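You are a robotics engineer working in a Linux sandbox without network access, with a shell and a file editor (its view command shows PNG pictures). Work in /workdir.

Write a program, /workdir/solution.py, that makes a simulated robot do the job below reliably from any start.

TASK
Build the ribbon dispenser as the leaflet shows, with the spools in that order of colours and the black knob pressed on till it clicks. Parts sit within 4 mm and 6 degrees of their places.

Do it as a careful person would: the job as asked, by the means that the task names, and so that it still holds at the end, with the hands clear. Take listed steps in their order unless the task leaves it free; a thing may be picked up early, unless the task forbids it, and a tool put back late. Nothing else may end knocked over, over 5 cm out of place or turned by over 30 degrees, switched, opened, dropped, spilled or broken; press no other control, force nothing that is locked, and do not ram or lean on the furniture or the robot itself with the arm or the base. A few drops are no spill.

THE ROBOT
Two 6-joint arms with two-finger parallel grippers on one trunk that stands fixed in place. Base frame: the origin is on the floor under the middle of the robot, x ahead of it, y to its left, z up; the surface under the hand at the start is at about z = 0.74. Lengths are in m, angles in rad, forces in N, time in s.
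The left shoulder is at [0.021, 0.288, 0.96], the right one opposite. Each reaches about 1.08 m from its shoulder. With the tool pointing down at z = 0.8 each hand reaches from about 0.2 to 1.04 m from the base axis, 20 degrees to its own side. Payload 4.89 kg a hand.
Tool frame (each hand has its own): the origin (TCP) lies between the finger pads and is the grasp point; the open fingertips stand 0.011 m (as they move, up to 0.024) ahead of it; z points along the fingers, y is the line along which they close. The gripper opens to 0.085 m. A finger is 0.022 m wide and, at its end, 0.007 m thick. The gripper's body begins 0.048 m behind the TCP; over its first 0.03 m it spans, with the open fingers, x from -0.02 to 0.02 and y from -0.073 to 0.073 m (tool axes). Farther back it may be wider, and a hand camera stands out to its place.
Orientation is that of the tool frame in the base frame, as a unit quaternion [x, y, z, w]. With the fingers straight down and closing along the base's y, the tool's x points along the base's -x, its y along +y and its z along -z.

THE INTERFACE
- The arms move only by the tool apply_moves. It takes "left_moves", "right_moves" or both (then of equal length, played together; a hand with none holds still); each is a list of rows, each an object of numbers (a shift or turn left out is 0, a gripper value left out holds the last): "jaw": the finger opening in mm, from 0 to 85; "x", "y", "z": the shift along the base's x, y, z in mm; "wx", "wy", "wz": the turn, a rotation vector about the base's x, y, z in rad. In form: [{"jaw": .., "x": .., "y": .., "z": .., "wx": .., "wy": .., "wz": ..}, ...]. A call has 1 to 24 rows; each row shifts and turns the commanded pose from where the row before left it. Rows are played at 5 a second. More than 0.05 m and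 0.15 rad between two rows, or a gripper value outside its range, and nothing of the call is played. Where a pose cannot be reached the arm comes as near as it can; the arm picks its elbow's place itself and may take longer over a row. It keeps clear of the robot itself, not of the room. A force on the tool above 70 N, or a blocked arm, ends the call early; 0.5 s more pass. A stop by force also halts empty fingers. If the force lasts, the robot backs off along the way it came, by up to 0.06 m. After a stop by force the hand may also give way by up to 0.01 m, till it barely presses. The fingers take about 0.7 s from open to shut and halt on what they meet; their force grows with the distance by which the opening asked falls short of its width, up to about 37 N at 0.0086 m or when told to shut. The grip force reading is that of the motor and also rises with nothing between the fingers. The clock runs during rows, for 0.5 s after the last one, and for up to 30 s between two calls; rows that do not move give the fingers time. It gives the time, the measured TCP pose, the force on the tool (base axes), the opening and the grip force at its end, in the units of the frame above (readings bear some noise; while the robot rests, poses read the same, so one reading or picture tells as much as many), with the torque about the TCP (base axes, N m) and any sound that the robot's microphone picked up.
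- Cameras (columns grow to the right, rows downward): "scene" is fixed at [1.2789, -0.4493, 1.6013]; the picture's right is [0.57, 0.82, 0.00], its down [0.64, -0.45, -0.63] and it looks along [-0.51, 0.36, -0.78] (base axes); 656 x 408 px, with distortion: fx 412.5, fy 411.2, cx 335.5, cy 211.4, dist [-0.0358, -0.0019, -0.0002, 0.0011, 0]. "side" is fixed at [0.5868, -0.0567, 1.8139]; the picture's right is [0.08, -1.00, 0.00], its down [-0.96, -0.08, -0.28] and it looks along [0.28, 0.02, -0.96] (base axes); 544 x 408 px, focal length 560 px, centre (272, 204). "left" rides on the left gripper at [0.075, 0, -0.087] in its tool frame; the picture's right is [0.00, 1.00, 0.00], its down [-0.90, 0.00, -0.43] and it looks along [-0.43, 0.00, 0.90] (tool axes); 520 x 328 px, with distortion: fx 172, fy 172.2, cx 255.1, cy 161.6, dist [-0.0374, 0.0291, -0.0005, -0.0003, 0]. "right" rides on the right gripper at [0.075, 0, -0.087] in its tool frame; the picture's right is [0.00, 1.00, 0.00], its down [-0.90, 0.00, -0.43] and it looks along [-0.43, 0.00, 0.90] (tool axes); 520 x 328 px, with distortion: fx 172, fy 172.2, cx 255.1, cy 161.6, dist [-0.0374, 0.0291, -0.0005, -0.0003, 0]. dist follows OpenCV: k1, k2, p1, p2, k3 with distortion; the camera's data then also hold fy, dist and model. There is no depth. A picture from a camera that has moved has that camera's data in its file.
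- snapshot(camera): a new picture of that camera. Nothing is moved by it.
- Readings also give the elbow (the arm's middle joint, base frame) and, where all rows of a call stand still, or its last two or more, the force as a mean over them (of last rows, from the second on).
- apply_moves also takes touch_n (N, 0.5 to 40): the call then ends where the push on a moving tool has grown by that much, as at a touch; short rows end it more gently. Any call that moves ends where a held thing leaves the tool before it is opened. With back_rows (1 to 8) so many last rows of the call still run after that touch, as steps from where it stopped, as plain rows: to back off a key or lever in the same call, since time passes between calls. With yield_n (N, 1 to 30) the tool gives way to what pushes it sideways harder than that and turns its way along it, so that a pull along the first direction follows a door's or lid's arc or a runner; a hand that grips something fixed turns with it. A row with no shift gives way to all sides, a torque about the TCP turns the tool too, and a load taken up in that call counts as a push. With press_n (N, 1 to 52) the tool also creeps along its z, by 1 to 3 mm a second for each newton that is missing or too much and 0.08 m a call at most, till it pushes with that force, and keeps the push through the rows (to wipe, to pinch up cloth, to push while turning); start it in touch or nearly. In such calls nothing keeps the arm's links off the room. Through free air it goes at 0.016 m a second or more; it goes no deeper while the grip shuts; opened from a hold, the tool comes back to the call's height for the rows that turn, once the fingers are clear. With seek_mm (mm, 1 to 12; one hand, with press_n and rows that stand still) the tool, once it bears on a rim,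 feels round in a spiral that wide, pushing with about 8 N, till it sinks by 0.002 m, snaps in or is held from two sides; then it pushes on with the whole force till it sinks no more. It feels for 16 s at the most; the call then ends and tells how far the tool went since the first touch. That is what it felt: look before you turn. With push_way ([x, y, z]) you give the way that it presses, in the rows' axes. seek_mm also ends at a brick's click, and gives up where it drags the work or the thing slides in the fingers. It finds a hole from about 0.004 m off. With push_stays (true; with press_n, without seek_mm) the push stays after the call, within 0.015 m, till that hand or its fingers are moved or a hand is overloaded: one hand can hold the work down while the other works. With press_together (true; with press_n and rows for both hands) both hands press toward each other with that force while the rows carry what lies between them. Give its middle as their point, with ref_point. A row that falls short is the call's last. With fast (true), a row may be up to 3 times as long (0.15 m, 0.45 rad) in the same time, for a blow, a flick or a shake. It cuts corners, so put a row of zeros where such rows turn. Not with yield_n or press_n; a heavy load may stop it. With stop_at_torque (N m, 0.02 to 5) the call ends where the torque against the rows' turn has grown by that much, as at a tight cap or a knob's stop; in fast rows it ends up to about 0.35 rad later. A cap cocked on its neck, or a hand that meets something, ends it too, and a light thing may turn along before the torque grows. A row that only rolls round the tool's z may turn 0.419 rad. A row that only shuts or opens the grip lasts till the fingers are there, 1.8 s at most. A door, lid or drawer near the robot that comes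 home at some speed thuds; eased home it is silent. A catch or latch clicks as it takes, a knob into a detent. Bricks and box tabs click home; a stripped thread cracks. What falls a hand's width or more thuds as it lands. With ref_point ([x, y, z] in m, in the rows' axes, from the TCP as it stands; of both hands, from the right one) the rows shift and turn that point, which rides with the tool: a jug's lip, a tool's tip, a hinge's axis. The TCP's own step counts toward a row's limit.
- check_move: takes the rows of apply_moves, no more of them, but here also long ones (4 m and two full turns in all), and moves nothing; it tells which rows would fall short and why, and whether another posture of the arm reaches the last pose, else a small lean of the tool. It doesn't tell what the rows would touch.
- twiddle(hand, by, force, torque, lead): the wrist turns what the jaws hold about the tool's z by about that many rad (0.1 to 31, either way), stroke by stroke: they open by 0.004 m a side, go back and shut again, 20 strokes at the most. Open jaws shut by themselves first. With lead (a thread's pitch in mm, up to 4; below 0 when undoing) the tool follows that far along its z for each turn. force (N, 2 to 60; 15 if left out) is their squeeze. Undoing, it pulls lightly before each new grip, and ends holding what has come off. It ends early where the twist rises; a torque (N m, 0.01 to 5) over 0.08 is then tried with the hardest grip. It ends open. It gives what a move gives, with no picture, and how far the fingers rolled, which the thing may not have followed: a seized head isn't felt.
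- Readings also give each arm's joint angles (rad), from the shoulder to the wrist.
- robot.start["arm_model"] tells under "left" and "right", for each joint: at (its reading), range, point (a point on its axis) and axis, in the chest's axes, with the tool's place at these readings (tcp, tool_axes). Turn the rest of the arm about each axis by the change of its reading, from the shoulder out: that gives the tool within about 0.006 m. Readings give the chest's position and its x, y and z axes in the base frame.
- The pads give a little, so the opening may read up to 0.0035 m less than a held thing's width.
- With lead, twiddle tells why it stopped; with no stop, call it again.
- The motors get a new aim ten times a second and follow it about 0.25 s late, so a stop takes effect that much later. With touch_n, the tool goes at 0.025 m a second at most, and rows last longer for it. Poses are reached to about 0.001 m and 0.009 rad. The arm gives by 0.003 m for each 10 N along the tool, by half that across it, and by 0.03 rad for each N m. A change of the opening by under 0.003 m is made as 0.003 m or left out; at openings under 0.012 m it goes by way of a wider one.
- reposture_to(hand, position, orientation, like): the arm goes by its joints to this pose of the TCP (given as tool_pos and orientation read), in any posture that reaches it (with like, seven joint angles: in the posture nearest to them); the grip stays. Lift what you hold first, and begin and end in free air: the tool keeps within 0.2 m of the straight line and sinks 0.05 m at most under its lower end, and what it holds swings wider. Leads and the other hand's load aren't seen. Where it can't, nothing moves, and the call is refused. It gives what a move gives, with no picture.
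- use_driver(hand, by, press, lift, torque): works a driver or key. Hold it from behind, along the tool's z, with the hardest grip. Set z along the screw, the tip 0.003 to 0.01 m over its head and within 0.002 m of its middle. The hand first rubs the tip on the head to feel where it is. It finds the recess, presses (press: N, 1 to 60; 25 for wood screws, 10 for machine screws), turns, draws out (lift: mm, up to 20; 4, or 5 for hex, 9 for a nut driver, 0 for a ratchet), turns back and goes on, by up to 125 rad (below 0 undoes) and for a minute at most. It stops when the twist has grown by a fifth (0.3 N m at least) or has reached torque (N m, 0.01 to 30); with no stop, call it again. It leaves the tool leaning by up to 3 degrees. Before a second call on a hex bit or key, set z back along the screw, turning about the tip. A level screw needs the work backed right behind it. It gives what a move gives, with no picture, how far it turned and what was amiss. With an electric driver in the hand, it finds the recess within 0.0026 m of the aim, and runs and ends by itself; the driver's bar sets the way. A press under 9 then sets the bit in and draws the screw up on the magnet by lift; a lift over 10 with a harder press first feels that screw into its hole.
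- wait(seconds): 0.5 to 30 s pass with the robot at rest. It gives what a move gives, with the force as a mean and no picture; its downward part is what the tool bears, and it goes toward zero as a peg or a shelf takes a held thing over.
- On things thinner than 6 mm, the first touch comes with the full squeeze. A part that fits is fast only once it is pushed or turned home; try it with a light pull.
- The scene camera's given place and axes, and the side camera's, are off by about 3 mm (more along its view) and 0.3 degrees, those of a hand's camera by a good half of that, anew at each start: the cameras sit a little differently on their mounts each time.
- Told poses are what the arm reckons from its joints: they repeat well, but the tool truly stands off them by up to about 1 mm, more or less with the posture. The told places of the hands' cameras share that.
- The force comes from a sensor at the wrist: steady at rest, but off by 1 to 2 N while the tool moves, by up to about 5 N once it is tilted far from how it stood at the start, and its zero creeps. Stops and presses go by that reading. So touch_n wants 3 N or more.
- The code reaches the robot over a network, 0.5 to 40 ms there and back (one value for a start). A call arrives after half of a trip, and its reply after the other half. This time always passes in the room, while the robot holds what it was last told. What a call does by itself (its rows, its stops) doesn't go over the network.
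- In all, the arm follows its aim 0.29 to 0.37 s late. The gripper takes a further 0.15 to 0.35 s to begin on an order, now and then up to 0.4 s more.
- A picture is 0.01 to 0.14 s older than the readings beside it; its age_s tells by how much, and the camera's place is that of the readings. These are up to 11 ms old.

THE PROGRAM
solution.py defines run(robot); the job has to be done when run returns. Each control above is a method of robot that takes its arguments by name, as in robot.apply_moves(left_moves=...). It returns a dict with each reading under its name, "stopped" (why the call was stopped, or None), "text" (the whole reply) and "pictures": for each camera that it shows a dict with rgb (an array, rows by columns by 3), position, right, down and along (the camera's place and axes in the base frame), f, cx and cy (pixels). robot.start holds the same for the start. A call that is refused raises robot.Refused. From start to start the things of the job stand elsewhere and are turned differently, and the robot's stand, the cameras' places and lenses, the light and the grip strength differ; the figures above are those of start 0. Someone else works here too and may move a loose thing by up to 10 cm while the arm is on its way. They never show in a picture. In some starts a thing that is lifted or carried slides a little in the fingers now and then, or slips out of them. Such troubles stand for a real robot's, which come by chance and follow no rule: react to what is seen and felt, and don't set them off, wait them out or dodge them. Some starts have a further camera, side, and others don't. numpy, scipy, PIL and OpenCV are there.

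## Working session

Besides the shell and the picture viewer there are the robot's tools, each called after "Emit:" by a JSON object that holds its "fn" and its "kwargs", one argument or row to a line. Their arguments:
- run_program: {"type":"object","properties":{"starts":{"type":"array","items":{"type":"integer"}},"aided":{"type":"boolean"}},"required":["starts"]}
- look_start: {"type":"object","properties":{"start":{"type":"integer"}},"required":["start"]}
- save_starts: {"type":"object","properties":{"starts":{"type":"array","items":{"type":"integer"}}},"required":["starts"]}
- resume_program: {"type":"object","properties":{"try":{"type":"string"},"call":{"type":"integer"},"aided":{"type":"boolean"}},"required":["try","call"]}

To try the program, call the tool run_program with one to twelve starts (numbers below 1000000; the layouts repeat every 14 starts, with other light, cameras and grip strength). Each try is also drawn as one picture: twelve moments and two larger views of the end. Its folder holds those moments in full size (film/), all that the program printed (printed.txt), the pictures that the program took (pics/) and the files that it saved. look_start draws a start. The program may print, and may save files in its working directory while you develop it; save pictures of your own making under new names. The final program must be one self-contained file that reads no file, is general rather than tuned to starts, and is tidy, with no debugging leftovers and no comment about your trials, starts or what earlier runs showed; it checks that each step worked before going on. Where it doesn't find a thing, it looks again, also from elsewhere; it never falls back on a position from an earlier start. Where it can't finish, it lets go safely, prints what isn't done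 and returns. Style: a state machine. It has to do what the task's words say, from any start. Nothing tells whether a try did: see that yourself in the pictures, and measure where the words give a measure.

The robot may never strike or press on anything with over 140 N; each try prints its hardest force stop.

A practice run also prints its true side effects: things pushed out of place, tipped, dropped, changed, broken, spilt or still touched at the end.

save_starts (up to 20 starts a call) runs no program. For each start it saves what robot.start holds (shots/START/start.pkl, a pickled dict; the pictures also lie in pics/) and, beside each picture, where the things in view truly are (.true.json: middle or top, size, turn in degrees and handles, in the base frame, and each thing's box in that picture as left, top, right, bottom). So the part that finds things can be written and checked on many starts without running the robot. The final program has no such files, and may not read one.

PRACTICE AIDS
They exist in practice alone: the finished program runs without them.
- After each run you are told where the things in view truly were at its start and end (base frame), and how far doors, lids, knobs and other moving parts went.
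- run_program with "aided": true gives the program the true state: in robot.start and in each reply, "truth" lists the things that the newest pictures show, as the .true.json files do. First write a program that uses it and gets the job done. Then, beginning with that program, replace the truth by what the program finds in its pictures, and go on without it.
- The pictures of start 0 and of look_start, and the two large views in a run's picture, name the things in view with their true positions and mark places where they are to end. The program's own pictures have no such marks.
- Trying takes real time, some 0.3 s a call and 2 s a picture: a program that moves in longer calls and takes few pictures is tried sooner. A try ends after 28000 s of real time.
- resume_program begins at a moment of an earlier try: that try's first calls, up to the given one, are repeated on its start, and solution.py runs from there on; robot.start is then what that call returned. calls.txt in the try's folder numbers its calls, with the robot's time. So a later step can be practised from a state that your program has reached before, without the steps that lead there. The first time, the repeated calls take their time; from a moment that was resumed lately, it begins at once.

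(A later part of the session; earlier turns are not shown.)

```bash
cd /workdir/dev; cat p1_parts.py p3_vision.py p5_find.py; cat lv.py
```

```text
# ---------------------------------------------------------------- the kit
# The base's frame lies on its top face: x along it to the right, y away from the ruler strip.

PLATE = np.array([96.0, 57.0, 20.0])      # half length, half width, thickness
MORTISE = np.array([70.4, 0.7, 0.0])      # the middle of the right one
AXLE = np.array([0.0, 17.1, 26.3])        # the middle of the spindle's line
NOTCH = np.array([0.0, -29.2, 18.0])      # the middle of the guide bar
PITCH = 26.2                              # from spool to spool
RAILS = 24.2                              # half the width over the cradle's rails
LAST_PUSH = 57.0                          # how much of its way the spindle goes let go, guided by the bores
ALONG_AXLE = frame_zy(X, Y)
TABLE = 740.0
BOARD = 6.0                               # the thickness of the boards that the parts lie on
OVER_ALL = 88.0                           # the height above the table that clears the kit, built or not


def base_shape():
    shape = Shape(list(product((-85, -45, 0, 45, 85), (-35, -14, 50), (0,))))
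    long, wide, thick = PLATE
    shape.block((-long, -wide, -thick), (long, wide, 0))
    shape.loop([(-long, -wide, 0), (long, -wide, 0), (long, wide, 0), (-long, wide, 0)])
    shape.loop([(-90.6, -44.9, 0.4), (90.6, -44.9, 0.4), (90.6, -56.6, 0.4), (-90.6, -56.6, 0.4)])
    for side in (-1, 1):
        shape.loop([MORTISE * [side, 1, 1] + (6.35 * a, 20.45 * b, 0) for a, b in ((-1, -1), (1, -1), (1, 1), (-1, 1))])
        rail = [(AXLE[1] + side * y, z) for y, z in ((RAILS, 0), (RAILS, 7.8), (19.7, 7.8), (11, 0))]
        shape.solid([(x, y, z) for x in (-63.4, 63.4) for y, z in rail])
        for y, z in rail[:3]:
            shape.edge((-63.4, y, z), (63.4, y, z))
        for x in (-63.4, 63.4):
            shape.loop([(x, y, z) for y, z in rail])
    for x in PITCH * (np.arange(4) - 1.5):
        shape.block((x - 1.5, AXLE[1] - 20, 0), (x + 1.5, AXLE[1] + 20, 11))
        for side in (-1.5, 1.5):
            shape.edge((x + side, AXLE[1] - 20, 11), (x + side, AXLE[1] + 20, 11))
    return shape


def cheek_shape():
    """x runs through it, y from the hook to the back, z up from the shoulder over the tenon."""
    shape = Shape([(0, y, z) for y, z in ((-39, 18), (-33, 5), (-15, 8), (-14, 24), (0, 16), (0, 34), (16, 8), (16, 41),
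                                          (35, 8), (34, 30), (-12, -7), (12, -7))])
    crown = [(-23.4, 24.5), (-3.9, 42.2), (10.3, 48.4), (23.3, 48.3), (36.2, 42.5), (43, 30.4)]
    rim = [(-20, 0), (-42.8, 0), (-42.8, 26), (-36.4, 26), (-36.4, 11.9), (-23.4, 11.9)] + crown + [(43, 0), (20, 0)]
    shape.solid([(x, y, z) for x in (-6, 6) for y, z in crown + [(43, 0), (-23.4, 0)]])
    shape.block((-6, -20, -14), (6, 20, 1))
    shape.block((-6, -42.8, 0), (6, -22, 11.9))
    shape.block((-6, -42.8, 0), (6, -36.4, 26))
    for x in (-6, 6):
        for a, b in zip(rim, rim[1:]):
            shape.edge((x, *a), (x, *b))
        shape.ring(np.array([x, 16.3, 26.4]), X, 6.3)
    for y, z in rim[1:7] + rim[-2:-1]:
        shape.edge((-6, y, z), (6, y, z))
    return shape


def spool_shape():
    shape = Shape([20.5 * heading(k * np.pi / 8) for k in range(16)])
    shape.barrel(9.3, 11, 26)
    shape.barrel(-11, -9.3, 26)
    shape.barrel(-11, 11, 24.1, rims=False)
    shape.barrels = [(np.eye(4), -9.3, 9.3, 24.1)]      # only the ribbon between the flanges shows a contour
    for z, radius in product((-11, 11), (12, 7.4)):
        shape.ring(z * Z, Z, radius)
    return shape


def spindle_shape():
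    """The head is at +z."""
    shape = Shape([z * Z for z in np.linspace(-82, 83, 12)])
    shape.barrel(-87, 76.4, 6, rims=False)
    shape.barrel(76.4, 90, 12)
    shape.ring(-90 * Z, Z, 3)
    return shape


def bar_shape():
    shape = Shape([z * Z for z in np.linspace(-75, 75, 12)])
    shape.barrel(-77.5, 77.5, 6, rims=False)
    shape.barrel(77.5, 81.2, 8.4)
    shape.barrel(-81.2, -77.5, 8.4)
    return shape


def knob_shape():
    """The cap is at +z, the socket at -z."""
    shape = Shape(list(product((-5, 5), repeat=3)), 1.5)
    shape.barrel(-8, 6, 12.4)
    for low, high in (((12.4, 6), (9.4, 10)), ((11, -10), (12.4, -8))):
        shape.solid([r * heading(a) + z * Z for a in np.arange(24) * np.pi / 12 for r, z in (low, high)])
    for radius, z in ((9.4, 10), (11, -10), (6.1, -10), (5.9, -10)):
        shape.ring(z * Z, Z, radius)
    return shape


def on_leaflet(right, up):
    """A point of the printed sheet. The leaflet's frame is in the middle of its lower edge, y away from the reader."""
    return np.array([right, up * np.sin(rad(30)), up * np.cos(rad(30))])


def leaflet_shape():
    shape = Shape([on_leaflet(151.5 + right, up) for right in (-36, -18, 0, 18, 38) for up in (52, 72, 88)], 4)
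    shape.solid([on_leaflet(right, up) + Y for right in (-210, 210) for up in (0, 305)]
                + [(right, 193, 0) for right in (-210, 210)])
    shape.loop([on_leaflet(*at) for at in ((106, 40), (197, 40), (197, 94), (106, 94))])
    shape.loop([on_leaflet(*at) for at in ((-210, 2), (210, 2), (210, 300), (-210, 300))])
    shape.edge(on_leaflet(-202, 143), on_leaflet(202, 143))
    for right in (-101.3, 0, 101.3):
        shape.edge(on_leaflet(right, 10), on_leaflet(right, 275))
    return shape


def tip_ahead(width):
    """How far the fingertips stand ahead of the tool's origin at this opening."""
    return np.sqrt(57.5 ** 2 - (width / 2 - 5.7) ** 2) - 33


@lru_cache(None)
def gripper_shape(width, camera=True):
    shape = Shape()
    half, tip = width / 2, tip_ahead(width)
    links = ((11.5, ((half, tip), (half + 8, tip), (half, tip - 38), (half + 16, tip - 38))),
             (14, ((half + 2, tip - 36), (half + 16, tip - 34), (half + 32, tip - 58), (half + 26, tip - 68),
                   (half + 1, tip - 50))),
             (20, ((half + 1, tip - 39), (half + 14, tip - 42), (6, -78), (20, -82))),
             (14, ((half + 20, tip - 58), (half + 32, tip - 58), (28, -85), (66, -92))))
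    for side in (-1, 1):
        for depth, profile in links:
            shape.solid([(x, side * y, z) for x in (-depth, depth) for y, z in profile])
    body = ((20, -63), (37, -85), (42, -240))
    shape.solid([(side * x, y, z) for side in (-1, 1) for y in (-36, 36) for x, z in body])
    if camera:
        shape.block((60, -17, -122), (105, 17, -87))
    return shape


@lru_cache(None)
def gripper_cloud(width):
    points = np.array([a + s * (b - a) for _, corners in gripper_shape(width).solids
                       for a, b in combinations(corners, 2) for s in np.linspace(0, 1, 9)])
    return points[np.unique((points / 3).round(), axis=0, return_index=True)[1]]
# ---------------------------------------------------------------- pictures and edge fitting

class View:
    """A picture with its camera. A hand camera's place is corrected by the mount found for it."""

    def __init__(self, picture, mount=None, blockers=()):
        self.rgb = np.ascontiguousarray(picture["rgb"])
        self.told = pose(np.asarray(picture["position"]) * 1e3, Rotation.from_matrix(
            np.stack([picture["right"], picture["down"], picture["along"]], 1)).as_matrix())
        self.focal = np.array([picture["f"], picture.get("fy", picture["f"])])
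        self.centre = np.array([picture["cx"], picture["cy"]])
        self.dist = np.array(picture.get("dist", np.zeros(5)), float)
        self.mount = np.eye(4) if mount is None else mount
        self.blockers = list(blockers)
        self.tone = cv2.GaussianBlur(self.rgb.astype(np.float32), (0, 0), 0.6)

    @property
    def camera(self):
        return self.told @ self.mount

    def pixels(self, points):
        """Where points of the base frame show; far outside the picture if they are behind the camera."""
        local = carry(inv(self.camera), points)
        depth = np.maximum(local[..., 2], 1e-3)
        x, y = np.clip(local[..., 0] / depth, -4, 4), np.clip(local[..., 1] / depth, -4, 4)
        k1, k2, p1, p2, k3 = self.dist
        r2 = np.minimum(x * x + y * y, 4.0)
        bend = 1 + r2 * (k1 + r2 * (k2 + r2 * k3))
        flat = np.stack([x * bend + 2 * p1 * x * y + p2 * (r2 + 2 * x * x),
                         y * bend + 2 * p2 * x * y + p1 * (r2 + 2 * y * y)], -1)
        return np.where(local[..., 2:] > 5, flat * self.focal + self.centre, -1e4)

    def inside(self, pixels, margin=3):
        return ((pixels > margin) & (pixels < np.array(self.rgb.shape[1::-1]) - 1 - margin)).all(-1)

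    def sample(self, image, pixels):
        pixels = pixels.astype(np.float32)
        return cv2.remap(image, pixels[..., 0], pixels[..., 1], cv2.INTER_LINEAR, borderMode=cv2.BORDER_REPLICATE)

    def shows(self, points, grow=4):
        """Which of the points are in the picture and not behind a gripper."""
        return self.inside(self.pixels(points)) & ~self.hidden(points, grow=grow)

    def at(self, image, points):
        return self.sample(image, self.pixels(points)[None])[0]

    def under(self, image, points):
        """The pixels nearest to where the points show."""
        column, row = np.clip(self.pixels(points), 0, np.array(self.rgb.shape[1::-1]) - 1).round().astype(int).T
        return image[row, column]

    @cached_property
    def colour(self):
        """Per pixel the logarithms of red / green, blue / green and brightness, relative to the table top."""
        grid = np.array(list(product(range(660, 960, 10), range(-500, 500, 10), (TABLE,))))
        grid = grid[self.shows(grid)]
        seen = 4 + (self.at(self.tone, grid) if len(grid) > 40 else self.tone[::8, ::8].reshape(-1, 3))
        seen = seen[seen.mean(1) >= np.median(seen.mean(1))]
        vivid = seen.max(1) / seen.min(1)
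        log = np.log((self.tone + 4) / np.median(seen[vivid <= np.median(vivid)], 0)).astype(np.float32)
        return np.dstack([log[..., 0] - log[..., 1], log[..., 2] - log[..., 1], log.mean(2)])

    @cached_property
    def clear(self):
        """1 for the pixels that no gripper covers."""
        rows, columns = np.mgrid[0:self.rgb.shape[0]:4, 0:self.rgb.shape[1]:4]
        lens = np.array([[self.focal[0], 0, self.centre[0]], [0, self.focal[1], self.centre[1]], [0, 0, 1]])
        flat = cv2.undistortPoints(np.dstack([columns, rows]).reshape(-1, 1, 2) + 1.5, lens, self.dist)[:, 0]
        covered = self.hidden(carry(self.camera, 600 * np.c_[flat, np.ones(len(flat))]), grow=3).reshape(rows.shape)
        clear = cv2.resize((~covered).astype(np.float32), self.rgb.shape[1::-1], interpolation=cv2.INTER_NEAREST)
        return np.pad(clear[2:-2, 2:-2], 2)

    @cached_property
    def edges(self):
        """For eight directions, how much each pixel speaks for or against an edge that runs that way."""
        smooth = cv2.GaussianBlur(self.colour, (0, 0), 0.7) * np.float32([1.2, 1.2, 1])
        dx, dy = (cv2.Sobel(smooth, cv2.CV_32F, k, 1 - k) / 8 for k in (1, 0))
        xx, yy, xy = (dx * dx).sum(2), (dy * dy).sum(2), (dx * dy).sum(2)
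        power, across = np.hypot(xx - yy, 2 * xy), np.arctan2(2 * xy, xx - yy) / 2
        strength = power / (power + 0.03 ** 2)
        maps = np.array([cv2.GaussianBlur(cv2.dilate(strength * np.sin(across - np.float32(k * np.pi / 8)) ** 8,
                                                     np.ones((3, 3))), (0, 0), 0.7) for k in range(8)])
        return (maps - cv2.blur(maps.mean(0), (15, 15)) - 0.15) * self.clear

    def hidden(self, points, others=(), grow=1.5):
        eye = self.camera[:3, 3]
        out = np.zeros(len(points), bool)
        for shape, T in list(self.blockers) + list(others):
            back = inv(T)
            out |= shape.hides(carry(back, eye), carry(back, points), grow)
        return out

    def visible_edges(self, shape, T, others=()):
        """The shape's edge points (and their directions) that nothing hides, in its own frame."""
        eye = carry(inv(T), self.camera[:3, 3])
        points, ways = shape.outline(eye)
        keep = self.inside(self.pixels(carry(T, points))) & ~shape.hides(eye, points, -0.4)
        points, ways = points[keep], ways[keep]
        keep = ~self.hidden(carry(T, points)) & ~self.hidden(carry(T, points), others, 0.3)
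        return points[keep], ways[keep]

    def match(self, points, ways, reach):
        """For each edge point: the image normal, the way to the best edge along it, and that edge's strength."""
        at = self.pixels(points)
        along = self.pixels(points + 0.5 * ways) - at
        along /= np.maximum(np.linalg.norm(along, axis=1, keepdims=True), 1e-6)
        normal = along[:, ::-1] * [1, -1]
        steps = np.arange(-reach - 1.5, reach + 1.51, 0.5)
        line = at[:, None] + steps[:, None] * normal[:, None]
        profile = sum(self.sample(self.tone, line + k * along[:, None]) for k in (-1, 0, 1)) / 3
        slope = profile[:, 3:] - profile[:, :-3]
        grey = slope.mean(2, keepdims=True)
        strength = np.sqrt((grey[..., 0] ** 2 + 1.5 * ((slope - grey) ** 2).sum(2)))
        offsets = (steps[3:] + steps[:-3])[1:-1] / 2
        before, here, after = strength[:, :-2], strength[:, 1:-1], strength[:, 2:]
        contrast = here / ((profile[:, 3:] + profile[:, :-3]).mean(2)[:, 1:-1] / 2 + 25)
        merit = np.where((here >= before) & (here > after),
                         np.minimum(contrast, 0.25) * np.exp(-0.5 * (offsets / reach) ** 2), 0)
        row, best = np.arange(len(at)), merit.argmax(1)
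        b, h, a = before[row, best], here[row, best], after[row, best]
        fine = 0.25 * (b - a) / np.minimum(b - 2 * h + a, -1e-6)
        return normal, offsets[best] + fine.clip(-0.3, 0.3), (merit[row, best] > 0) * contrast[row, best]


class Fit:
    """A shape's pose fitted to the edges in some views; with free_mount also the mount of their camera.

    slack is how far (mm, rad; along `axes` and about them at `pivot`) the pose may lie from the guess. share is
    the part of the edges that match, and weakest the same for those that fix the least supported direction."""

    def __init__(self, shape, guess, views, slack, reaches=(5, 3, 2, 1.5), others=(), axes=np.eye(3),
                 pivot=None, free_mount=False):
        self.pose = guess.copy()
        pivot = guess[:3, 3] if pivot is None else pivot
        hinge = carry(inv(guess), pivot)
        spin = np.kron(np.eye(2), axes)
        prior = np.zeros((12, 12))
        prior[:6, :6] = spin @ np.diag(1 / np.square(slack)) @ spin.T
        prior[6:, 6:] = np.diag(1 / np.square([2, 2, 2, .004, .004, .004]))
        size = 12 if free_mount else 6
        for reach in reaches:
            edges = [view.visible_edges(shape, self.pose, others) for view in views]
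            for _ in range(3):
                about, mount = carry(self.pose, hinge), views[0].mount
                rows, misses, weights = self._terms(views, edges, reach, about)
                off = np.r_[about - pivot, turn_of(self.pose @ inv(guess)),
                            mount[:3, 3], turn_of(mount)]
                normal = ((rows.T * weights) @ rows + prior)[:size, :size]
< truncated lines 290-331 >
... & (light > -0.3)
        return pale_pink | ((vivid > 0.27) & ((hue < 25) | (hue > 71)))
    if kind in ("leaflet", "vivid"):
        return vivid > 0.17
    return (vivid > 0.16) & (hue > 28) & (hue < (100 if kind == "bar" else 78))


def stances(kind, shape, anyhow):
    """The poses, over the origin, in which a thing may lie: as it rests on a flat top, or else leaning anyhow."""
    def slopes(*degrees):
        return [turn(Y * rad(angle)) @ Z for angle in degrees]
    ups, step, supports = {
        "base": ([Z], 3, (0,)),
        "leaflet": ([Z], 2, (0,)),
        "cheek": ([Z, X, -X, Y, -Y], 6, (0, BOARD)),
        "spool": (slopes(0, 12, 90), 15, (0, BOARD)),
        "knob": (slopes(0, 20, 90, 180), 20, (0, BOARD)),
        "spindle": (slopes(89), 3, (0, BOARD + 1)),
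        "bar": (slopes(90), 3, (0, BOARD, 11))}[kind]
    if anyhow and kind not in ("base", "leaflet"):
        ups, step, supports = {
            "cheek": (spread_directions(110), 12, (0, BOARD, 20)),
            "spool": (slopes(*range(0, 91, 15)), 15, (0, 6, 13, 21, 29, 38, 47, 56, 66)),
            "knob": (slopes(*range(0, 181, 30)), 30, (0, 6, 13, 20, 28)),
            "spindle": (slopes(*range(62, 120, 4)), 4, (0, BOARD, 20, 60)),
            "bar": (slopes(*range(62, 91, 4)), 4, (0, BOARD, 20, 35, 55, 72))}[kind]
    poses = []
    for up in ups:
        upright = frame_zy(up, Y if abs(up[1]) < 0.9 else Z).T
        symmetric = kind in ("spool", "knob") and abs(up[2]) > 0.999
        for yaw in (0,) if symmetric else range(-130, -49, step) if kind == "leaflet" else range(0, 360, step):
            T = pose(axes=turn(Z * rad(yaw)) @ upright)
            T = shifted(T, -carry(T, shape.marks.mean(0)) * [1, 1, 0] - shape.lowest(T) * Z)
            poses += [shifted(T, (TABLE + support) * Z) for support in supports]
    return np.array(poses)


def likely_places(kind, poses, shape, views, others):
    """The places over which, at the height of some pose, most of the views show the kind's colour."""
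    step = 3 if kind in ("knob", "spindle", "bar") else 4
    inset = {"base": 50, "cheek": 18}.get(kind, 0)      # the floor beyond the table's edge is wooden too
    nearest, farthest = (900, 1300) if kind == "leaflet" else (table_front(views) + inset, 1150)
    places = np.array(list(product(range(nearest, farthest, step), range(-680, 600, step), (0,))), float)
    span, least = {"spool": (46, 0.3), "base": (30, 0.6), "leaflet": (30, 0.3)}.get(kind, (8, 0.7))
    masks = [cv2.blur(looks_like("vivid" if kind == "base" else kind, view.colour).astype(np.float32),
                      (int(span * view.focal[0] / (view.camera[2, 3] - TABLE)) | 1,) * 2) for view in views]
    likely = np.zeros(len(places), bool)
    for height in 8 * np.unique(((poses[:, 2, :3] @ shape.marks.mean(0) + poses[:, 2, 3]) / 8).round()):
        points, votes = places + height * Z, np.zeros((3, len(places)))
        for view, mask in zip(views, masks):
            looks = view.under(view.clear, points) * (np.linalg.norm(points - view.camera[:3, 3], axis=1) < SIGHT_RANGE)
            vote = looks * np.stack([view.under(mask, points) > least, looks, looks])
            tinted = np.flatnonzero(vote[0])
            vote[:2, tinted[view.hidden(points[tinted], others, 0)]] = 0
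            votes += vote
        likely |= (votes[0] > 0.6 * votes[1]) & (votes[2] > (kind not in ("base", "leaflet")))
    return places[likely]


def evidence(kind, view, others):
    """The view's edge maps, less the edges of known things, and a map of the kind's colour, in one flat array."""
    known = np.zeros(view.rgb.shape[:2], np.uint8)
    for shape, T in others:
        column, row = view.pixels(carry(T, view.visible_edges(shape, T)[0])).round().astype(int).T
        known[row, column] = 1
    known = cv2.dilate(known, cv2.getStructuringElement(cv2.MORPH_ELLIPSE, (5, 5)))
    colour = (3 * looks_like(kind, view.colour) - 2.4) * view.clear
    return np.float32([*np.where(known, np.minimum(view.edges, 0), view.edges), colour]).ravel()


def guesses(kind, shape, views, others, poses, places):
    """Tries all poses at all places, and yields those in free space that the nearest views favour most."""
    maps, found, told = {view: evidence(kind, view, others) for view in views}, [], []
    for tile in np.unique(places // 40, axis=0):
        spots = places[(places // 40 == tile).all(1)]
        nearest = sorted(views, key=lambda view: np.linalg.norm(view.camera[:3, 3] - spots[0] - TABLE * Z))[:4]
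        for batch in np.array_split(poses, 1 + len(poses) // 400):
            scores = sum(template_scores(shape, batch, spots, view, maps[view]) for view in nearest)
            for k in np.argsort(-scores.max(0))[:12]:
                found.append((scores[:, k].max(), shifted(batch[k], spots[scores[:, k].argmax()])))
    for score, T in sorted(found, key=lambda entry: -entry[0]):
        if score > 0 and not any(alike(kind, T, other) for other in told) and not overlaps(shape, T, others):
            told.append(T)
            yield T


def alike(kind, A, B):
    along = A[:3, 2] @ B[:3, 2]
    turned = (gap(A, B)[1] > 0.45 if kind in ("base", "cheek", "leaflet")
              else (abs(along) if kind in ("spool", "bar") else along) < 0.9)
    return gap(A, B)[0] < (25 if kind in ("spindle", "bar", "base", "leaflet") else 10) and not turned


def template_scores(shape, poses, spots, view, maps):
    """What one view says for each of the poses, shifted to each of the spots (which lie close together)."""
    middle, eye = spots.mean(0), view.camera[:3, 3]
    axes, origins = poses[:, :3, :3], poses[:, :3, 3] + middle
    if not view.inside(view.pixels(origins[:1] + axes[0] @ shape.marks.mean(0)), -30)[0]:
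        return np.zeros((len(spots), len(poses)), np.float32)
    aspect = (np.einsum("nij,ni->nj", axes, eye - origins) @ SIGHTS.T).argmax(1)
    points, ways = (local[aspect] @ axes.swapaxes(1, 2) for local in shape.aspects)
    points = np.hstack([points, shape.marks @ axes.swapaxes(1, 2)]) + origins[:, None]
    at = view.pixels(points)
    along = view.pixels(points[:, :ways.shape[1]] + ways) - at[:, :ways.shape[1]]
    layer = np.full(at.shape[:2], 8, np.int32)
    layer[:, :ways.shape[1]] = (np.arctan2(along[..., 1], along[..., 0]) * 8 / np.pi).round() % 8
    linear = np.float32([at + 0.5, view.pixels(points + X) - at, view.pixels(points + Y) - at]).reshape(3, -1, 2)
    offsets = np.float32(np.c_[np.ones(len(spots)), (spots - middle)[:, :2]])
    height, width = view.rgb.shape[:2]
    column, row = (np.clip(offsets @ linear[..., k], 0, size - 1).astype(np.int32)
                   for k, size in enumerate((width, height)))
    scores = maps.take((layer.ravel() * height + row) * width + column).reshape(len(spots), *layer.shape).sum(2)
    return scores * min(1, 330 / np.linalg.norm(eye - origins[0])) ** 2


def colours_at(points, views, others=()):
    """The colours that the views show at these points."""
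    return np.vstack([view.at(view.colour, points)[view.shows(points) & ~view.hidden(points, others)]
                      for view in views])


def tint(kind, colours):
    """About what share of the colours suit the kind."""
    return (looks_like(kind, colours).sum() + 2) / (len(colours) + 2)


class Sighting(Fit):
    """A fit of a thing of some kind near a guess, judged also by its colour."""

    def __init__(self, kind, shape, guess, views, others, reaches):
        views = [view for view in views if gap(view.camera, guess)[0] < SIGHT_RANGE + shape.radius] or views
        slack = (5, 5, 1, .004, .004, .06) if kind in ("base", "leaflet") else (5, 5, 3, .1, .1, .1)
        super().__init__(shape, guess, views, slack, reaches, others)
        colours = colours_at(carry(self.pose, shape.marks), views, others)
        fitting = looks_like(kind, colours)
        self.colour = np.median(colours[fitting, :2], 0) if fitting.any() else None
        self.tint = tint(kind, colours)
        self.merit = (self.count - 0.4 * self.tried) * self.tint
        share, weakest = {"leaflet": (0.4, 0.22), "bar": (0.42, 0.3)}.get(kind, (0.5, 0.3))
        self.sound = self.count > 50 and self.share > share and self.weakest > weakest and self.tint > 0.5
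        self.sure = self.sound and self.share > 0.66 and self.weakest > 0.55
        self.views=views
        self.middle = carry(self.pose, shape.marks.mean(0))


def search(kind, shape, views, others, count, around=None, radius=25):
    """So many sightings of things of this kind apart from the known others: lying as usual, anywhere in the
    views, or leaning anyhow, within the radius around some points."""
    poses = stances(kind, shape, around is not None)
    places = likely_places(kind, poses, shape, views, others)
    if around is not None:
        apart = np.linalg.norm(places[:, None, :2] - np.reshape(around, (-1, 3))[:, :2], axis=2)
        places = places[(apart < radius).any(1)]
    reaches = (3, 2, 1.5) if around is None and kind != "base" else (5, 3, 2, 1.5)
    return [Sighting(kind, shape, T, views, others, reaches)
            for T in islice(guesses(kind, shape, views, others, poses, places), count)]


def second_looks(kind, shape, sightings, views, others):
    """Sightings that the best of these is easily mistaken for: the knob turned about, all else a little aside."""
    if not sightings:
        return []
    T = max(sightings, key=lambda sighting: sighting.merit).pose
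    if kind == "knob":
        poses = [pose(T[:3, 3], frame_zy(axis, Y)) for axis in spread_directions(40)]
    else:
        poses = [T @ pose((way * x, way * y, 0), turn(way * yaw * Z)) for way in (1, -1)
                 for x, y, yaw in ((PITCH, 0, 0), (8, 0, 0), (0, 5, 0), (0, 10, 0), (0, 0, 0.04))]
    return [Sighting(kind, shape, guess, views, others, (4, 3, 2, 1.5)) for guess in poses]


def distinct(shape, sightings, others):
    """The sound sightings that claim no space of a surer one or of a known thing."""
    chosen = []
    for sighting in sorted(sightings, key=lambda sighting: -sighting.merit):
        if sighting.sound and not overlaps(shape, sighting.pose, others + [(shape, s.pose) for s in chosen]):
            chosen.append(sighting)
    return chosen


def overlaps(shape, T, others):
    points = carry(T, shape.marks)
    return any(other.distance(carry(inv(at), points)) < -1 for other, at in others
               if gap(T, at)[0] < shape.radius + other.radius)


def table_front(views):
    """The x up to which the views show the wooden floor instead of the table."""
    def floor_at(x):
        colours = colours_at(np.array([(x, y, TABLE) for y in range(-500, 500, 10)]), views)
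        return len(colours) > 20 and looks_like("floor", colours).mean() > 0.6
    return max(filter(floor_at, range(570, 660, 6)), default=570)


def table_end(view):
    """The y at which the table ends at the wall on the right: the top brightens there, and the floor begins."""
    ys, evidence = np.arange(-800, -480, 2), 0
    for xs, z, aside, channel in ((range(650, 800, 6), TABLE, 0, 2), (range(150, 380, 10), 0, -7, 0)):
        lines = [np.array([(x, y + aside, z) for x in xs], float) for y in ys]
        profile = np.array([np.median(view.at(view.colour, line)[view.shows(line), channel])
                            if view.shows(line).sum() > 2 else np.nan for line in lines])
        evidence = evidence + np.nan_to_num(profile[6:] - profile[:-6]).clip(0, 0.25)
    return float(ys[3 + evidence.argmax()])
"""load a run's log as views of the current code"""
import pickle,sys
sys.path.insert(0,"/workdir/dev")
exec(open('/workdir/dev/all.py').read())
from mont import mont
np.set_printoptions(precision=1,suppress=True,linewidth=200)
def load(run,only=None):
    L=pickle.load(open('/workdir/runs/%s/log.pkl'%run,'rb')); V=[]
    for k,l in enumerate(L):
        if only is not None and k not in only: V.append(None); continue
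        if 'rgb' not in l['pic']: l['pic']['rgb']=np.memmap('/workdir/runs/%s/rgb.bin'%run,np.uint8,'r').reshape(-1,328,520,3)[k]
        r=l['read']; bl=[]
        for h in('left','right'):
            T=pose(np.array(r[h+'_tool_pos'])*1e3,Rotation.from_quat(r[h+'_orientation']).as_matrix())
            bl.append((gripper_shape(round(r[h+'_grip_width']*1e3),h!=l['cam']),T))
            if h==l['cam']: tool=T
        v=View(l['pic'],l.get('mount'),bl); v.tool=tool; v.log=l; V.append(v)
    return V
def draw(v,items,size=(420,320),pad=14,gain=1.5,dots=True):
    pts=[v.pixels(carry(T,v.visible_edges(s,T)[0])) for s,T in items]; a=np.vstack(pts)
    if not len(a): return cv2.resize(v.rgb,size)
    x0,y0=np.maximum(a.min(0)-pad,0).astype(int); x1,y1=(a.max(0)+pad).astype(int)
    im=(255*np.clip(v.rgb[y0:y1,x0:x1]/255.,0,1)**(1/gain)).astype(np.uint8)
    zoom=min(size[0]/im.shape[1],size[1]/im.shape[0])
    im=cv2.resize(im,None,fx=zoom,fy=zoom,interpolation=cv2.INTER_CUBIC)
    if dots:
      for p in a: cv2.circle(im,tuple(np.round(((p-[x0,y0]+.5)*zoom-.5)*16).astype(int)),12,(0,255,255),-1,cv2.LINE_AA,4)
    return im
SH=dict(knob=knob_shape(),bar=bar_shape(),spindle=spindle_shape(),cheek=cheek_shape(),spool=spool_shape(),base=base_shape())
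def fits(v):
    return [(s,T) for n,T,cam in v.log.get('fits',[]) for k,s in SH.items() if k in n]
def truth_of(V):
    tr={}
    for v in filter(None,V):
        for t in v.log.get('truth') or []: tr.setdefault(t['name']+(str(round(t['centre'][1]*50)) if 'cheek' in t['name'] else ''),t)
    return tr
def true_pose(t):
    c=np.array(t['centre'])*1e3; n=t['name']; R=turn(Z*rad(t.get('yaw',0)))
    if n=='dispenser base': return 'base',pose((c[0],c[1],760),R)
    if 'satin' in n: return 'spool',pose(c)
    if 'cheek' in n: return 'cheek',pose(c-17*Z,R)
    if n=='spindle': return 'spindle',pose(c,frame_zy(-R[:,1],Z))
    if 'guide' in n: return 'bar',pose(c,frame_zy(R[:,1],Z))
    if 'knob' in n: return 'knob',pose(c)
    return n,pose(c,R)
VERBOSE=[0]
def note(*a):
    if VERBOSE[0]: print(*[('s%.2f w%.2f t%.1f n%d %s'%(x.share,x.weakest,getattr(x,'tint',-1),x.count,x.pose[:3,3]) if isinstance(x,Fit) else '' if isinstance(x,(View,np.ndarray)) else x) for x in a])
class Fake:
    class Refused(Exception): pass
def job_at(run,state=None,part=None,nth=0,call=None):
    """a job with the state of a checkpoint (kinematics of start 0's pickle)"""
    import glob
    n=int(run.split('start')[1])%14; r=Fake(); r.start=pickle.load(open('/workdir/shots/%d/start.pkl'%n,'rb')); job=Job(r); s=job.scene
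    c=[c for c in pickle.load(open('/workdir/runs/%s/ckpt.pkl'%run,'rb')) if state in(None,c['state']) and part in(None,c['part']) and call in(None,c['call'])][nth]
    s.free=None if c['free'] is None else c['free'].astype(np.float32); s.clicked=c['clicked']; job.part=s.things[c['part']]
    for t,d in zip(s.things,c['things']): t.__dict__.update(d)
    for h,d in zip(job.hands,c['hands']): h.__dict__.update(d); h.held=None if d['held'] is None else s.things[d['held']]
    return job
```

```bash
cd /workdir/dev; cat p8_job.py
```

```text
# ---------------------------------------------------------------- motions

class Rig:
    """The robot with its newest reading."""

    def __init__(self, robot):
        self.robot, self.reading, self.sounds = robot, robot.start, ""
        self.hands = left, right = Hand(self, "left"), Hand(self, "right")
        left.other, right.other = right, left

    def call(self, control, **arguments):
        try:
            self.reading = getattr(self.robot, control)(**arguments)
        except self.robot.Refused as refusal:
            raise Trouble("refused: %s" % refusal) from refusal
        self.sounds += "".join(line for line in self.reading["text"].splitlines() if line.startswith("heard"))

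    def view(self, hand):
        picture = self.robot.snapshot(camera=hand.name)["pictures"][hand.name]
        return View(picture, hand.mount, [(gripper_shape(round(h.width), h is not hand), h.tool) for h in self.hands])

    def heard_click(self):
        return any(sound in self.sounds for sound in ("snap", "click"))


class Worker:
    """The movements that the job is made of. Each raises Trouble where it does not come off."""

    def __init__(self, robot):
        self.rig = Rig(robot)
        self.left, self.right = self.hands = self.rig.hands
        self.scene = Scene(self.hands)
        self.plan, self.base = Planner(self.scene), self.scene.base

    # ------------------------------------------------------------ getting about and looking

    def travel(self, hand, goal, jaw=None, height=135):
        """Up, across above everything on the table, and down."""
        way = []
        if np.greater(gap(hand.aim, goal), (25, 0.3)).any():
            way = self.plan.way_out(hand, hand.aim, height) + self.plan.way_out(hand, goal, height)[::-1]
        hand.go(*way, goal, step=30 if hand.held else 45, jaw=jaw, rest=True)

    def park(self, hand):
        goal = pose((410, 390 * hand.side, TABLE + 260), DOWN)
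        if gap(hand.aim, goal)[0] > 5:
            self.travel(hand, goal)

    def look_from(self, hand, tools):
        self.park(hand.other)
        views = []
        for tool in tools:
            self.travel(hand, tool, jaw=85, height=105)
            views.append(self.rig.view(hand))
        return views

    def look_around(self, target, wanted):
        """Views of the target from several sides, by the hand that is better placed for it."""
        nearer = self.left if target[1] > self.base.pose[1, 3] + 20 else self.right
        hand, tools = max(((hand, self.plan.look_poses(hand, target, wanted)) for hand in (nearer, nearer.other)),
                          key=lambda option: len(option[1]))
        if not tools:
            raise Trouble("no hand can look at %s" % target.round())
        return self.look_from(hand, tools)

    def both_views(self, hand):
        return self.scene.align(self.rig.view(hand), self.rig.view(hand.other))

    # ------------------------------------------------------------ taking hold and letting go

    def stays(self, part, views, reaches):
        """Measures the part on the way to it, and tells whether it lies as planned for."""
        slack = (6, 6, 3, .003, .003, .1) if part is self.base else (4, 4, 0.3, .03, .03, .1)
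        shape, others = self.scene.model(part)
        fit = Fit(shape, part.pose, views, slack, reaches, others)
        note(part.name, fit, views[-1], part.pose)
        if fit.last_share < 0.4:
            raise Trouble("the %s is not where it was" % part.name)
        moved, part.pose = gap(fit.pose, part.pose), fit.pose
        return np.less(moved, (6, 0.12)).all()

    def pick(self, part, routes):
        """Looks from above and from close by, and closes a hand on the part."""
        for _ in range(3):
            part.pose = part.squared(part.pose)
            choice = self.plan.choose(part, part.pose, routes)
            if not choice:
                raise Trouble("no way to take the " + part.name)
            route, hand, grasp, tool = choice
            note("choose", len(route) if part is self.base else route, hand.name)
            self.park(hand.other)
            self.travel(hand, hover(part.pose @ tool), jaw=85)
            views = [self.rig.view(hand)]
            if self.stays(part, views, (5, 3, 2, 1.5)):
                hand.go(backed(part.pose @ tool, 32), jaw=grasp.opening, rest=True)
                if self.stays(part, views + [self.rig.view(hand)], (3, 2, 1.5)):
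                    if part is self.base:
                        part.pose[2, 3] = TABLE + PLATE[2]      # truer than by a camera that is not yet calibrated
                    self.close_on(hand, part, grasp, tool, 7)
                    return route, hand, grasp, tool
        raise Trouble("the pictures of the %s disagree" % part.name)

    def close_on(self, hand, part, grasp, tool, short=0):
        """Advances along the fingers and shuts them; they may stop that much short, on what the part lies on."""
        goal = part.pose @ tool
        part.misses.append(goal)
        hand.go(backed(goal, 30))
        hand.settle(backed(goal, 30), within=1.0)
        if hand.go(shifted(hand.aim, 30 * goal[:3, 2]), step=5, touch=6):
            if gap(hand.tool, goal)[0] > short:
                raise Trouble("the fingers met something on their way round the " + part.name)
            hand.go(backed(hand.aim, 0.5 + tip_ahead(grasp.width) - tip_ahead(grasp.opening)))
        off = inv(goal) @ hand.tool
        hand.jaw(0)
        note("closed %s %.1f" % (part.name, hand.width), hand.force, off[:3, 3], "lean %.0f" % lean_of(goal))
        if not grasp.width - 4 < hand.width < grasp.width + 2:
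            hand.jaw(max(grasp.opening, min(hand.width + 8, 85)))
            raise Trouble("the fingers did not close on the " + part.name)
        part.misses.pop()
        hand.held, hand.grip = part, inv(tool @ pose(off[:3, 3] * [1, 0, 1], turn(turn_of(off) * Y)))

    def withdraw(self, hand):
        """Lifts the held part clear, or draws it back along the spindle's line."""
        part = hand.held
        part.pose = hand.tool @ hand.grip
        if self.scene.threaded(part):
            along, shift = self.base.pose[:3, 0], self.scene.off_seat(part)[0]
            hand.go(shifted(hand.aim, self.plan.way_in(part) - shift[0] * along), step=5)
        else:
            hand.go(shifted(hand.aim, 18 * Z), step=8)

    def release(self, hand, wider=12):
        hand.held.pose = hand.held.last_pose = hand.tool @ hand.grip
        hand.held = None
        hand.jaw(min(hand.width + wider, 85))
        hand.go(backed(hand.aim, 45), step=20)

    def pass_on(self, giver, grasp, tool, meeting):
        part, taker = giver.held, giver.other
        self.travel(giver, meeting @ inv(giver.grip))
        self.travel(taker, backed(meeting @ tool, 60), jaw=grasp.opening)
        self.scene.track_held(giver, [self.rig.view(taker), self.rig.view(giver)], 0.35)
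        part.pose = giver.tool @ giver.grip
        self.close_on(taker, part, grasp, tool)
        self.release(giver)

    def put_down(self, hand):
        part, rest = hand.held, self.plan.rest_for(hand)
        if rest is not None:
            self.travel(hand, shifted(rest @ inv(hand.grip), 25 * Z))
        hand.go(shifted(hand.aim, (TABLE - 8 - part.shape.lowest(hand.aim @ hand.grip)) * Z), step=3, touch=4)
        hand.go(shifted(hand.aim, (-1.2 if hand.force[2] < 8 else 0) * Z))
        self.release(hand)

    def let_go(self):
        """Frees both hands: loose parts are laid down, all else is just released."""
        for hand in sorted(self.hands, key=lambda hand: hand.held is not None and not hand.held.fitted):
            if hand.slipped:
                part, hand.held, hand.slipped = hand.held, None, False
                part.pose, part.last_pose, part.fitted = None, hand.tool @ hand.grip, False
            if hand.held is None:
                if hand.tool[2, 3] < TABLE + 120:
                    hand.go(backed(hand.aim, 40), step=15)
            elif hand.held is self.base or hand.held.fitted:
                self.release(hand)
            else:
                self.withdraw(hand)
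                self.put_down(hand)
            self.park(hand)

    # ------------------------------------------------------------ fitting

    def line_up(self, hand, point, azimuth, bias=np.zeros(3)):
        """Brings the held part before its seat, and the other hand to where it sees this point of the base."""
        seat, way = self.plan.seat(hand), self.plan.way_in(hand.held)
        self.travel(hand, shifted(seat, way + bias))
        busy = [shifted(seat, share * way) for share in (0, 0.5, 1)] + [backed(seat, 45)]
        self.watch(hand.other, point, azimuth, busy)

    def watch(self, hand, point, azimuth, busy):
        self.travel(hand, self.plan.watch_pose(hand, point, azimuth, busy), jaw=85)

    def aim_at(self, hand, offset, lead, axes, within=0.3, more_views=()):
        """Measures base and held part, and sets the part off its seat by the offset, its leading point most exactly."""
        self.scene.track_held(hand, [*more_views, *self.both_views(hand)], 0.45)
        seat = self.plan.seat(hand, like=hand.aim)
        hand.go(shifted(seat, offset))
        hand.settle(shifted(seat, offset), carry(hand.grip, lead), axes, within)
        return seat

    def push_home(self, hand, seat, way, forces):
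        """Advances to the seat, feeling for the opening if it meets a rim, and tells whether it got there."""
        def short():
            return (seat[:3, 3] - hand.tool[:3, 3]) @ way
        for force in forces:
            before = short()
            hand.go(shifted(hand.aim, (before + 2 + 0.35 * force) * way), step=3 if before < 40 else 5, touch=force)
            note("push", force, "%.1f" % short(), hand.tool[:3, 3] - seat[:3, 3], hand.force)
            if short() > 3 and before - short() < 1.5:
                hand.play([{}] * 3, press_n=force, push_way=list(way), seek_mm=3)
                note("seek", "%.1f" % short(), hand.tool[:3, 3] - seat[:3, 3], hand.force)
            if short() < 3:
                return True
        return False

    def lower_in(self, hand):
        """Lowers a cheek, a spool or the bar into its seat; the outer spools first keep off the cheeks."""
        part, way, middle = hand.held, self.plan.way_in(hand.held), np.zeros(3)
        over_rim = {"cheek": 18, "spool": 15, "bar": 20}[part.kind] * Z
        bias = -1.8 * (part.kind == "spool") * np.trunc(part.seat[0, 3] / (1.9 * PITCH)) * self.base.pose[:3, 0]
        self.line_up(hand, part.seat[:3, 3] + 20 * Z, 70 if part.kind == "cheek" else 45, bias)
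        self.aim_at(hand, way + bias, middle, (1, 1, 1), 0.7)
        if hand.go(shifted(hand.aim, over_rim - way), step=5, touch=6):
            return False
        seat = self.aim_at(hand, over_rim, middle, (1, 1, 0.25))
        note("over", (hand.tool @ hand.grip - seat @ hand.grip)[:3, 3], turn_of(hand.tool @ inv(seat)) * 1e3)
        if not self.push_home(hand, seat, -Z, (8, 10, 12)):
            return False
        self.release(hand, 10)
        return True

    def back_up(self, hand, point, width):
        """Sets the sides of the upright fingers against the dispenser's end, their tips at this point of the base."""
        away = -hand.side * self.base.pose[:3, 0]
        stop = pinch(carry(self.base.pose, point) + 23 * away, -Z, self.base.pose[:3, 1], width)
        self.travel(hand, backed(stop, 45), jaw=width)
        if hand.go(stop, step=5, touch=6):
            raise Trouble("the %s hand met something beside the dispenser" % hand.name)
        hand.go(shifted(hand.aim, -12 * away), step=2)

    def back_off(self, hand):
        aside = shifted(hand.aim, -8 * hand.side * self.base.pose[:3, 0])
        hand.go(aside, shifted(aside, 50 * Z), step=15)

    def thread_spindle(self, hand):
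        """Eases the spindle in from the right, lets it settle in the bores and pushes it home by its end.
        The left hand sees its aim from two sides, and then backs the base."""
        self.line_up(hand, AXLE + 125 * X, 10)
        self.aim_at(hand, 172 * self.base.pose[:3, 0], -90 * Z, (1, 0, 1))
        from_front = self.both_views(hand)[1:]
        self.watch(hand.other, AXLE + 90 * X, 90, [hand.tool])
        seat = self.aim_at(hand, 172 * self.base.pose[:3, 0] + 0.2 * Z, -90 * Z, (1, 0, 1), more_views=from_front)
        spindle, along = hand.held, self.base.pose[:3, 0]
        self.back_up(hand.other, (-PLATE[0] - 1.2, AXLE[1], 9 - PLATE[2]), 50)
        met_rim = hand.go(shifted(hand.aim, -23 * along), step=1, touch=6)
        note("entry", met_rim, hand.tool[:3, 3] - seat[:3, 3], hand.force, hand.other.force)
        threaded = not met_rim and self.push_home(hand, shifted(seat, LAST_PUSH * along), -along, (6, 8, 8))
        if threaded:
            self.release(hand)
            out = self.scene.off_seat(spindle)[0][0]
            self.back_up(hand, AXLE + (90 + out, 0, -7), 0)
            home = shifted(hand.aim, -out * along)
            self.push_home(hand, home, -along, (6, 8, 8))
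            spindle.pose = self.base.pose @ shifted(spindle.seat, max((hand.tool - home)[:3, 3] @ along, 0) * X)
            self.back_off(hand)
        self.back_off(hand.other)
        if threaded and self.scene.off_seat(spindle)[0][0] > 3:
            raise Trouble("the spindle sticks part way in")
        return threaded

    def press_knob(self, hand):
        """Presses the knob on from the left till it clicks, while the right hand's fingers back the spindle's head."""
        self.park(hand.other)
        self.line_up(hand, AXLE - 70 * X, 30)
        for _ in range(2):
            seat = self.aim_at(hand, -18 * self.base.pose[:3, 0], -10 * Z, (1, 0, 1))
        along = self.base.pose[:3, 0]
        self.back_up(hand.other, AXLE + (90, 0, -7), 0)
        self.rig.sounds = ""
        hand.go(shifted(hand.aim, 20 * along), step=2, touch=8)
        on_tip = (seat - hand.tool)[:3, 3] @ along < 8
        for _ in range(18):
            note("press", hand.tool[:3, 3] - seat[:3, 3], hand.force, hand.other.force, self.rig.sounds)
            if not on_tip or self.rig.heard_click() or -hand.force @ along > 42:
                break
            hand.go(shifted(hand.aim, 1.5 * along))
        hand.go(shifted(hand.aim, min((seat - hand.aim)[:3, 3] @ along, 0) * along), step=2)
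        self.scene.clicked = hand.held.fitted = self.rig.heard_click()
        self.back_off(hand.other)
        if self.scene.clicked:
            self.release(hand)
        return self.scene.clicked


# ---------------------------------------------------------------- the state machine

State = Enum("State", "START NEXT SURVEY SET_BASE CALIBRATE READ_LEAFLET INSPECT TAKE HAND_OVER LAY_DOWN FIT CHECK "
                      "AUDIT RECOVER FINISH DONE")

# Where the hands look over the table from: x, distance from the wall, z and lean.
SURVEY_POSES = {"left": ((740, 960, 960, 2), (880, 880, 940, 10), (750, 710, 960, 5)),
                "right": ((740, 200, 960, 2), (900, 200, 940, 12), (860, 470, 930, 25), (740, 440, 960, 2))}


class Job(Worker):
    """Each state is a method that returns the next state. Trouble leads to RECOVER, and from there to a new SURVEY."""

    def __init__(self, robot):
        super().__init__(robot)
        self.part = self.base     # what is being worked on
        self.hand = None          # the hand that holds it, and
        self.taken = None         # the grasp and tool pose with which it was taken
        self.calibrated = False
        self.visits = Counter()
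        self.trouble = None

    def run(self):
        state = State.START
        while state is not State.DONE:
            self.visits[self.part, state] += 1
            if self.visits[self.part, state] > (40 if state is State.NEXT else 9):
                state = State.FINISH
            note("==", state.name, self.part.name)
            try:
                state = getattr(self, state.name.lower())()
            except Trouble as trouble:
                note("TROUBLE", trouble)
                self.trouble, state = trouble, State.RECOVER

    def start(self):
        self.right.wall = table_end(self.rig.view(self.right))
        note("wall", self.right.wall)
        return State.SURVEY

    def next(self):
        scene = self.scene
        if self.base.pose is None:
            return State.SURVEY
        if not self.plan.base_is_set() and not any(spool.fitted for spool in scene.spools):
            return State.SET_BASE
        if not self.calibrated:
            return State.CALIBRATE
        if scene.spools[0].colour is None:
            return State.READ_LEAFLET
        if not scene.to_do():
            return State.FINISH
        self.part = scene.to_do()[0]
        return State.SURVEY if self.part.pose is None and self.part.last_pose is None else State.INSPECT

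    def survey(self):
        """Looks over the whole table, each time from other places, and finds what is lost."""
        scene, views, again = self.scene, [], self.visits[self.part, State.SURVEY] - 1
        shift, swing = (((0, 0, 0), 0), ((0, 70, -20), -35), ((-20, 20, -20), 35), ((-50, 110, 0), 0))[again % 4]
        for hand in self.hands:
            tools = [pose(np.add((x, self.right.wall + y, z), shift), leaned(swing, lean))
                     for x, y, z, lean in SURVEY_POSES[hand.name]]
            own = self.look_from(hand, [T for T in tools if hand.reaches(T) and room(T, 85, scene.others()) > 18])
            views += own
        if not self.calibrated:
            scene.find([self.base, scene.leaflet], own)
        wanted = [thing for thing in (self.base, scene.leaflet)
                  if thing.pose is None or (self.calibrated and thing is self.base)]
        scene.find(wanted + scene.to_do() * (scene.spools[0].colour is not None), views)
        for thing in (self.base, scene.leaflet):
            if thing.pose is None:
                raise Trouble("the %s is not to be seen" % thing.name)
        scene.chart(views)
        return State.AUDIT if scene.fitted() and self.part.pose is not None else State.NEXT

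    def set_base(self):
        path, hand, *_ = self.pick(self.base, self.plan.base_routes(self.plan.base_path()))
        tools = [T @ inv(hand.grip) for T in path]
        hand.go(*[shifted(T, (hand.aim[2, 3] - T[2, 3]) * Z) for T in tools], step=12)
        self.release(hand)
        return State.NEXT

    def calibrate(self):
        """Finds how each hand's camera sits on its mount, from five views of the base."""
        for hand in self.hands:
            wanted = zip(hand.side * np.array([77, 32, -18, -58, -98]), (0, 28, 0, 25, 0))
            views = self.look_from(hand, self.plan.look_poses(hand, self.base.pose[:3, 3], wanted))
            if len(views) < 4:
                raise Trouble("the %s hand cannot look round the base" % hand.name)
            fit = Fit(self.base.shape, self.base.pose, views, (6, 6, 3, .002, .002, .05), (6, 4, 3, 2, 1.5, 1.5),
                      self.scene.others(self.base), free_mount=True)
            note("calibrate", fit, views[0], self.base.pose, hand.mount[:3, 3], turn_of(hand.mount) * 1e3)
            if fit.weakest < 0.55:
                hand.mount[:] = np.eye(4)
                raise Trouble("the base is not where it was left")
            self.base.pose = fit.pose
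        self.calibrated = True
        return State.NEXT

    def read_leaflet(self):
        swing = (0, 12, -12)[(self.visits[self.part, State.READ_LEAFLET] - 1) % 3]
        picture = carry(self.scene.leaflet.pose, on_leaflet(152, 75))
        self.scene.read_order(self.look_around(picture, ((swing - 15, 35), (swing + 15, 35))))
        return State.NEXT

    def inspect(self):
        """Looks closely at the part, or at where it was last, and at what lies about there."""
        scene, part = self.scene, self.part
        lost, swing = part.pose is None, (0, 25, -25)[(self.visits[part, State.INSPECT] - 1) // 2 % 3]
        target = (part.last_pose[:3, 3] * [1, 1, 0] + (TABLE + 20) * Z if lost
                  else carry(part.pose, part.shape.marks.mean(0)))
        views = self.look_around(target, ((swing - 55, 12), (swing, 30), (swing + 55, 12)))
        neighbours = [other for other in scene.to_do() if other is not part and other.pose is not None
                      and np.linalg.norm(other.pose[:3, 3] - target) < 110]
        scene.confirm(neighbours, views)
        scene.examine(part, views, target)
        scene.find([other for other in neighbours if other.pose is None], views)
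        if part.pose is not None:
            return State.TAKE if scene.to_do()[:1] == [part] else State.NEXT
        if part.last_pose is not None and np.linalg.norm((part.last_pose[:3, 3] - target)[:2]) > 60:
            return State.INSPECT
        raise Trouble("the %s is not where it was" % part.name)

    def take(self):
        route, self.hand, *self.taken = self.pick(self.part, self.plan.routes(self.part))
        self.withdraw(self.hand)
        return {"fit": State.FIT, "hand over": State.HAND_OVER, "lay down": State.LAY_DOWN}[route]

    def hand_over(self):
        (grasp, tool), giver = self.taken, self.hand
        handover = self.plan.handover(giver, tool, grasp.width, self.plan.fitting_grasps(giver.other, self.part))
        if handover is None:
            raise Trouble("no way to pass the %s on" % self.part.name)
        self.pass_on(giver, *handover)
        self.hand = giver.other
        return State.FIT

    def lay_down(self):
        self.part.times_laid += 1
        self.put_down(self.hand)
        return State.INSPECT

    def fit(self):
        method = {"spindle": self.thread_spindle, "knob": self.press_knob}.get(self.part.kind, self.lower_in)
        if method(self.hand):
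            self.part.fitted = True
            return State.CHECK
        if self.visits[self.part, State.FIT] % 2 == 0:
            raise Trouble("the %s does not go into its place" % self.part.name)
        self.withdraw(self.hand)
        return State.FIT

    def check(self):
        """Sees, with the part let go, that it and all before it sit in their seats."""
        fitted = self.scene.fitted()
        seen = self.scene.confirm(fitted, self.both_views(self.hand))
        settled = fitted == self.scene.fitted() and (self.part in seen or self.scene.captive(self.part))
        return State.NEXT if settled else State.AUDIT

    def audit(self):
        """Looks all round the dispenser, and checks the base and what is fitted to it."""
        views = self.look_around(self.base.pose[:3, 3] + 20 * Z, ((-75, 10), (0, 30), (75, 10)))
        self.scene.confirm([self.base], views)
        if self.base.pose is None:
            raise Trouble("the base is not where it was")
        self.scene.confirm([part for part in self.scene.parts if part.fitted or part.pose is None], views)
        return State.NEXT

    def recover(self):
        self.let_go()
        return State.SURVEY

    def finish(self):
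        for _ in range(3):
            try:
                self.let_go()
                break
            except Trouble as trouble:
                self.trouble = trouble
        to_do = ", ".join(part.name for part in self.scene.to_do())
        print("Not fitted: %s (%s)." % (to_do, self.trouble) if to_do else "The ribbon dispenser is built.")
        return State.DONE


def run(robot):
    Job(robot).run()
```

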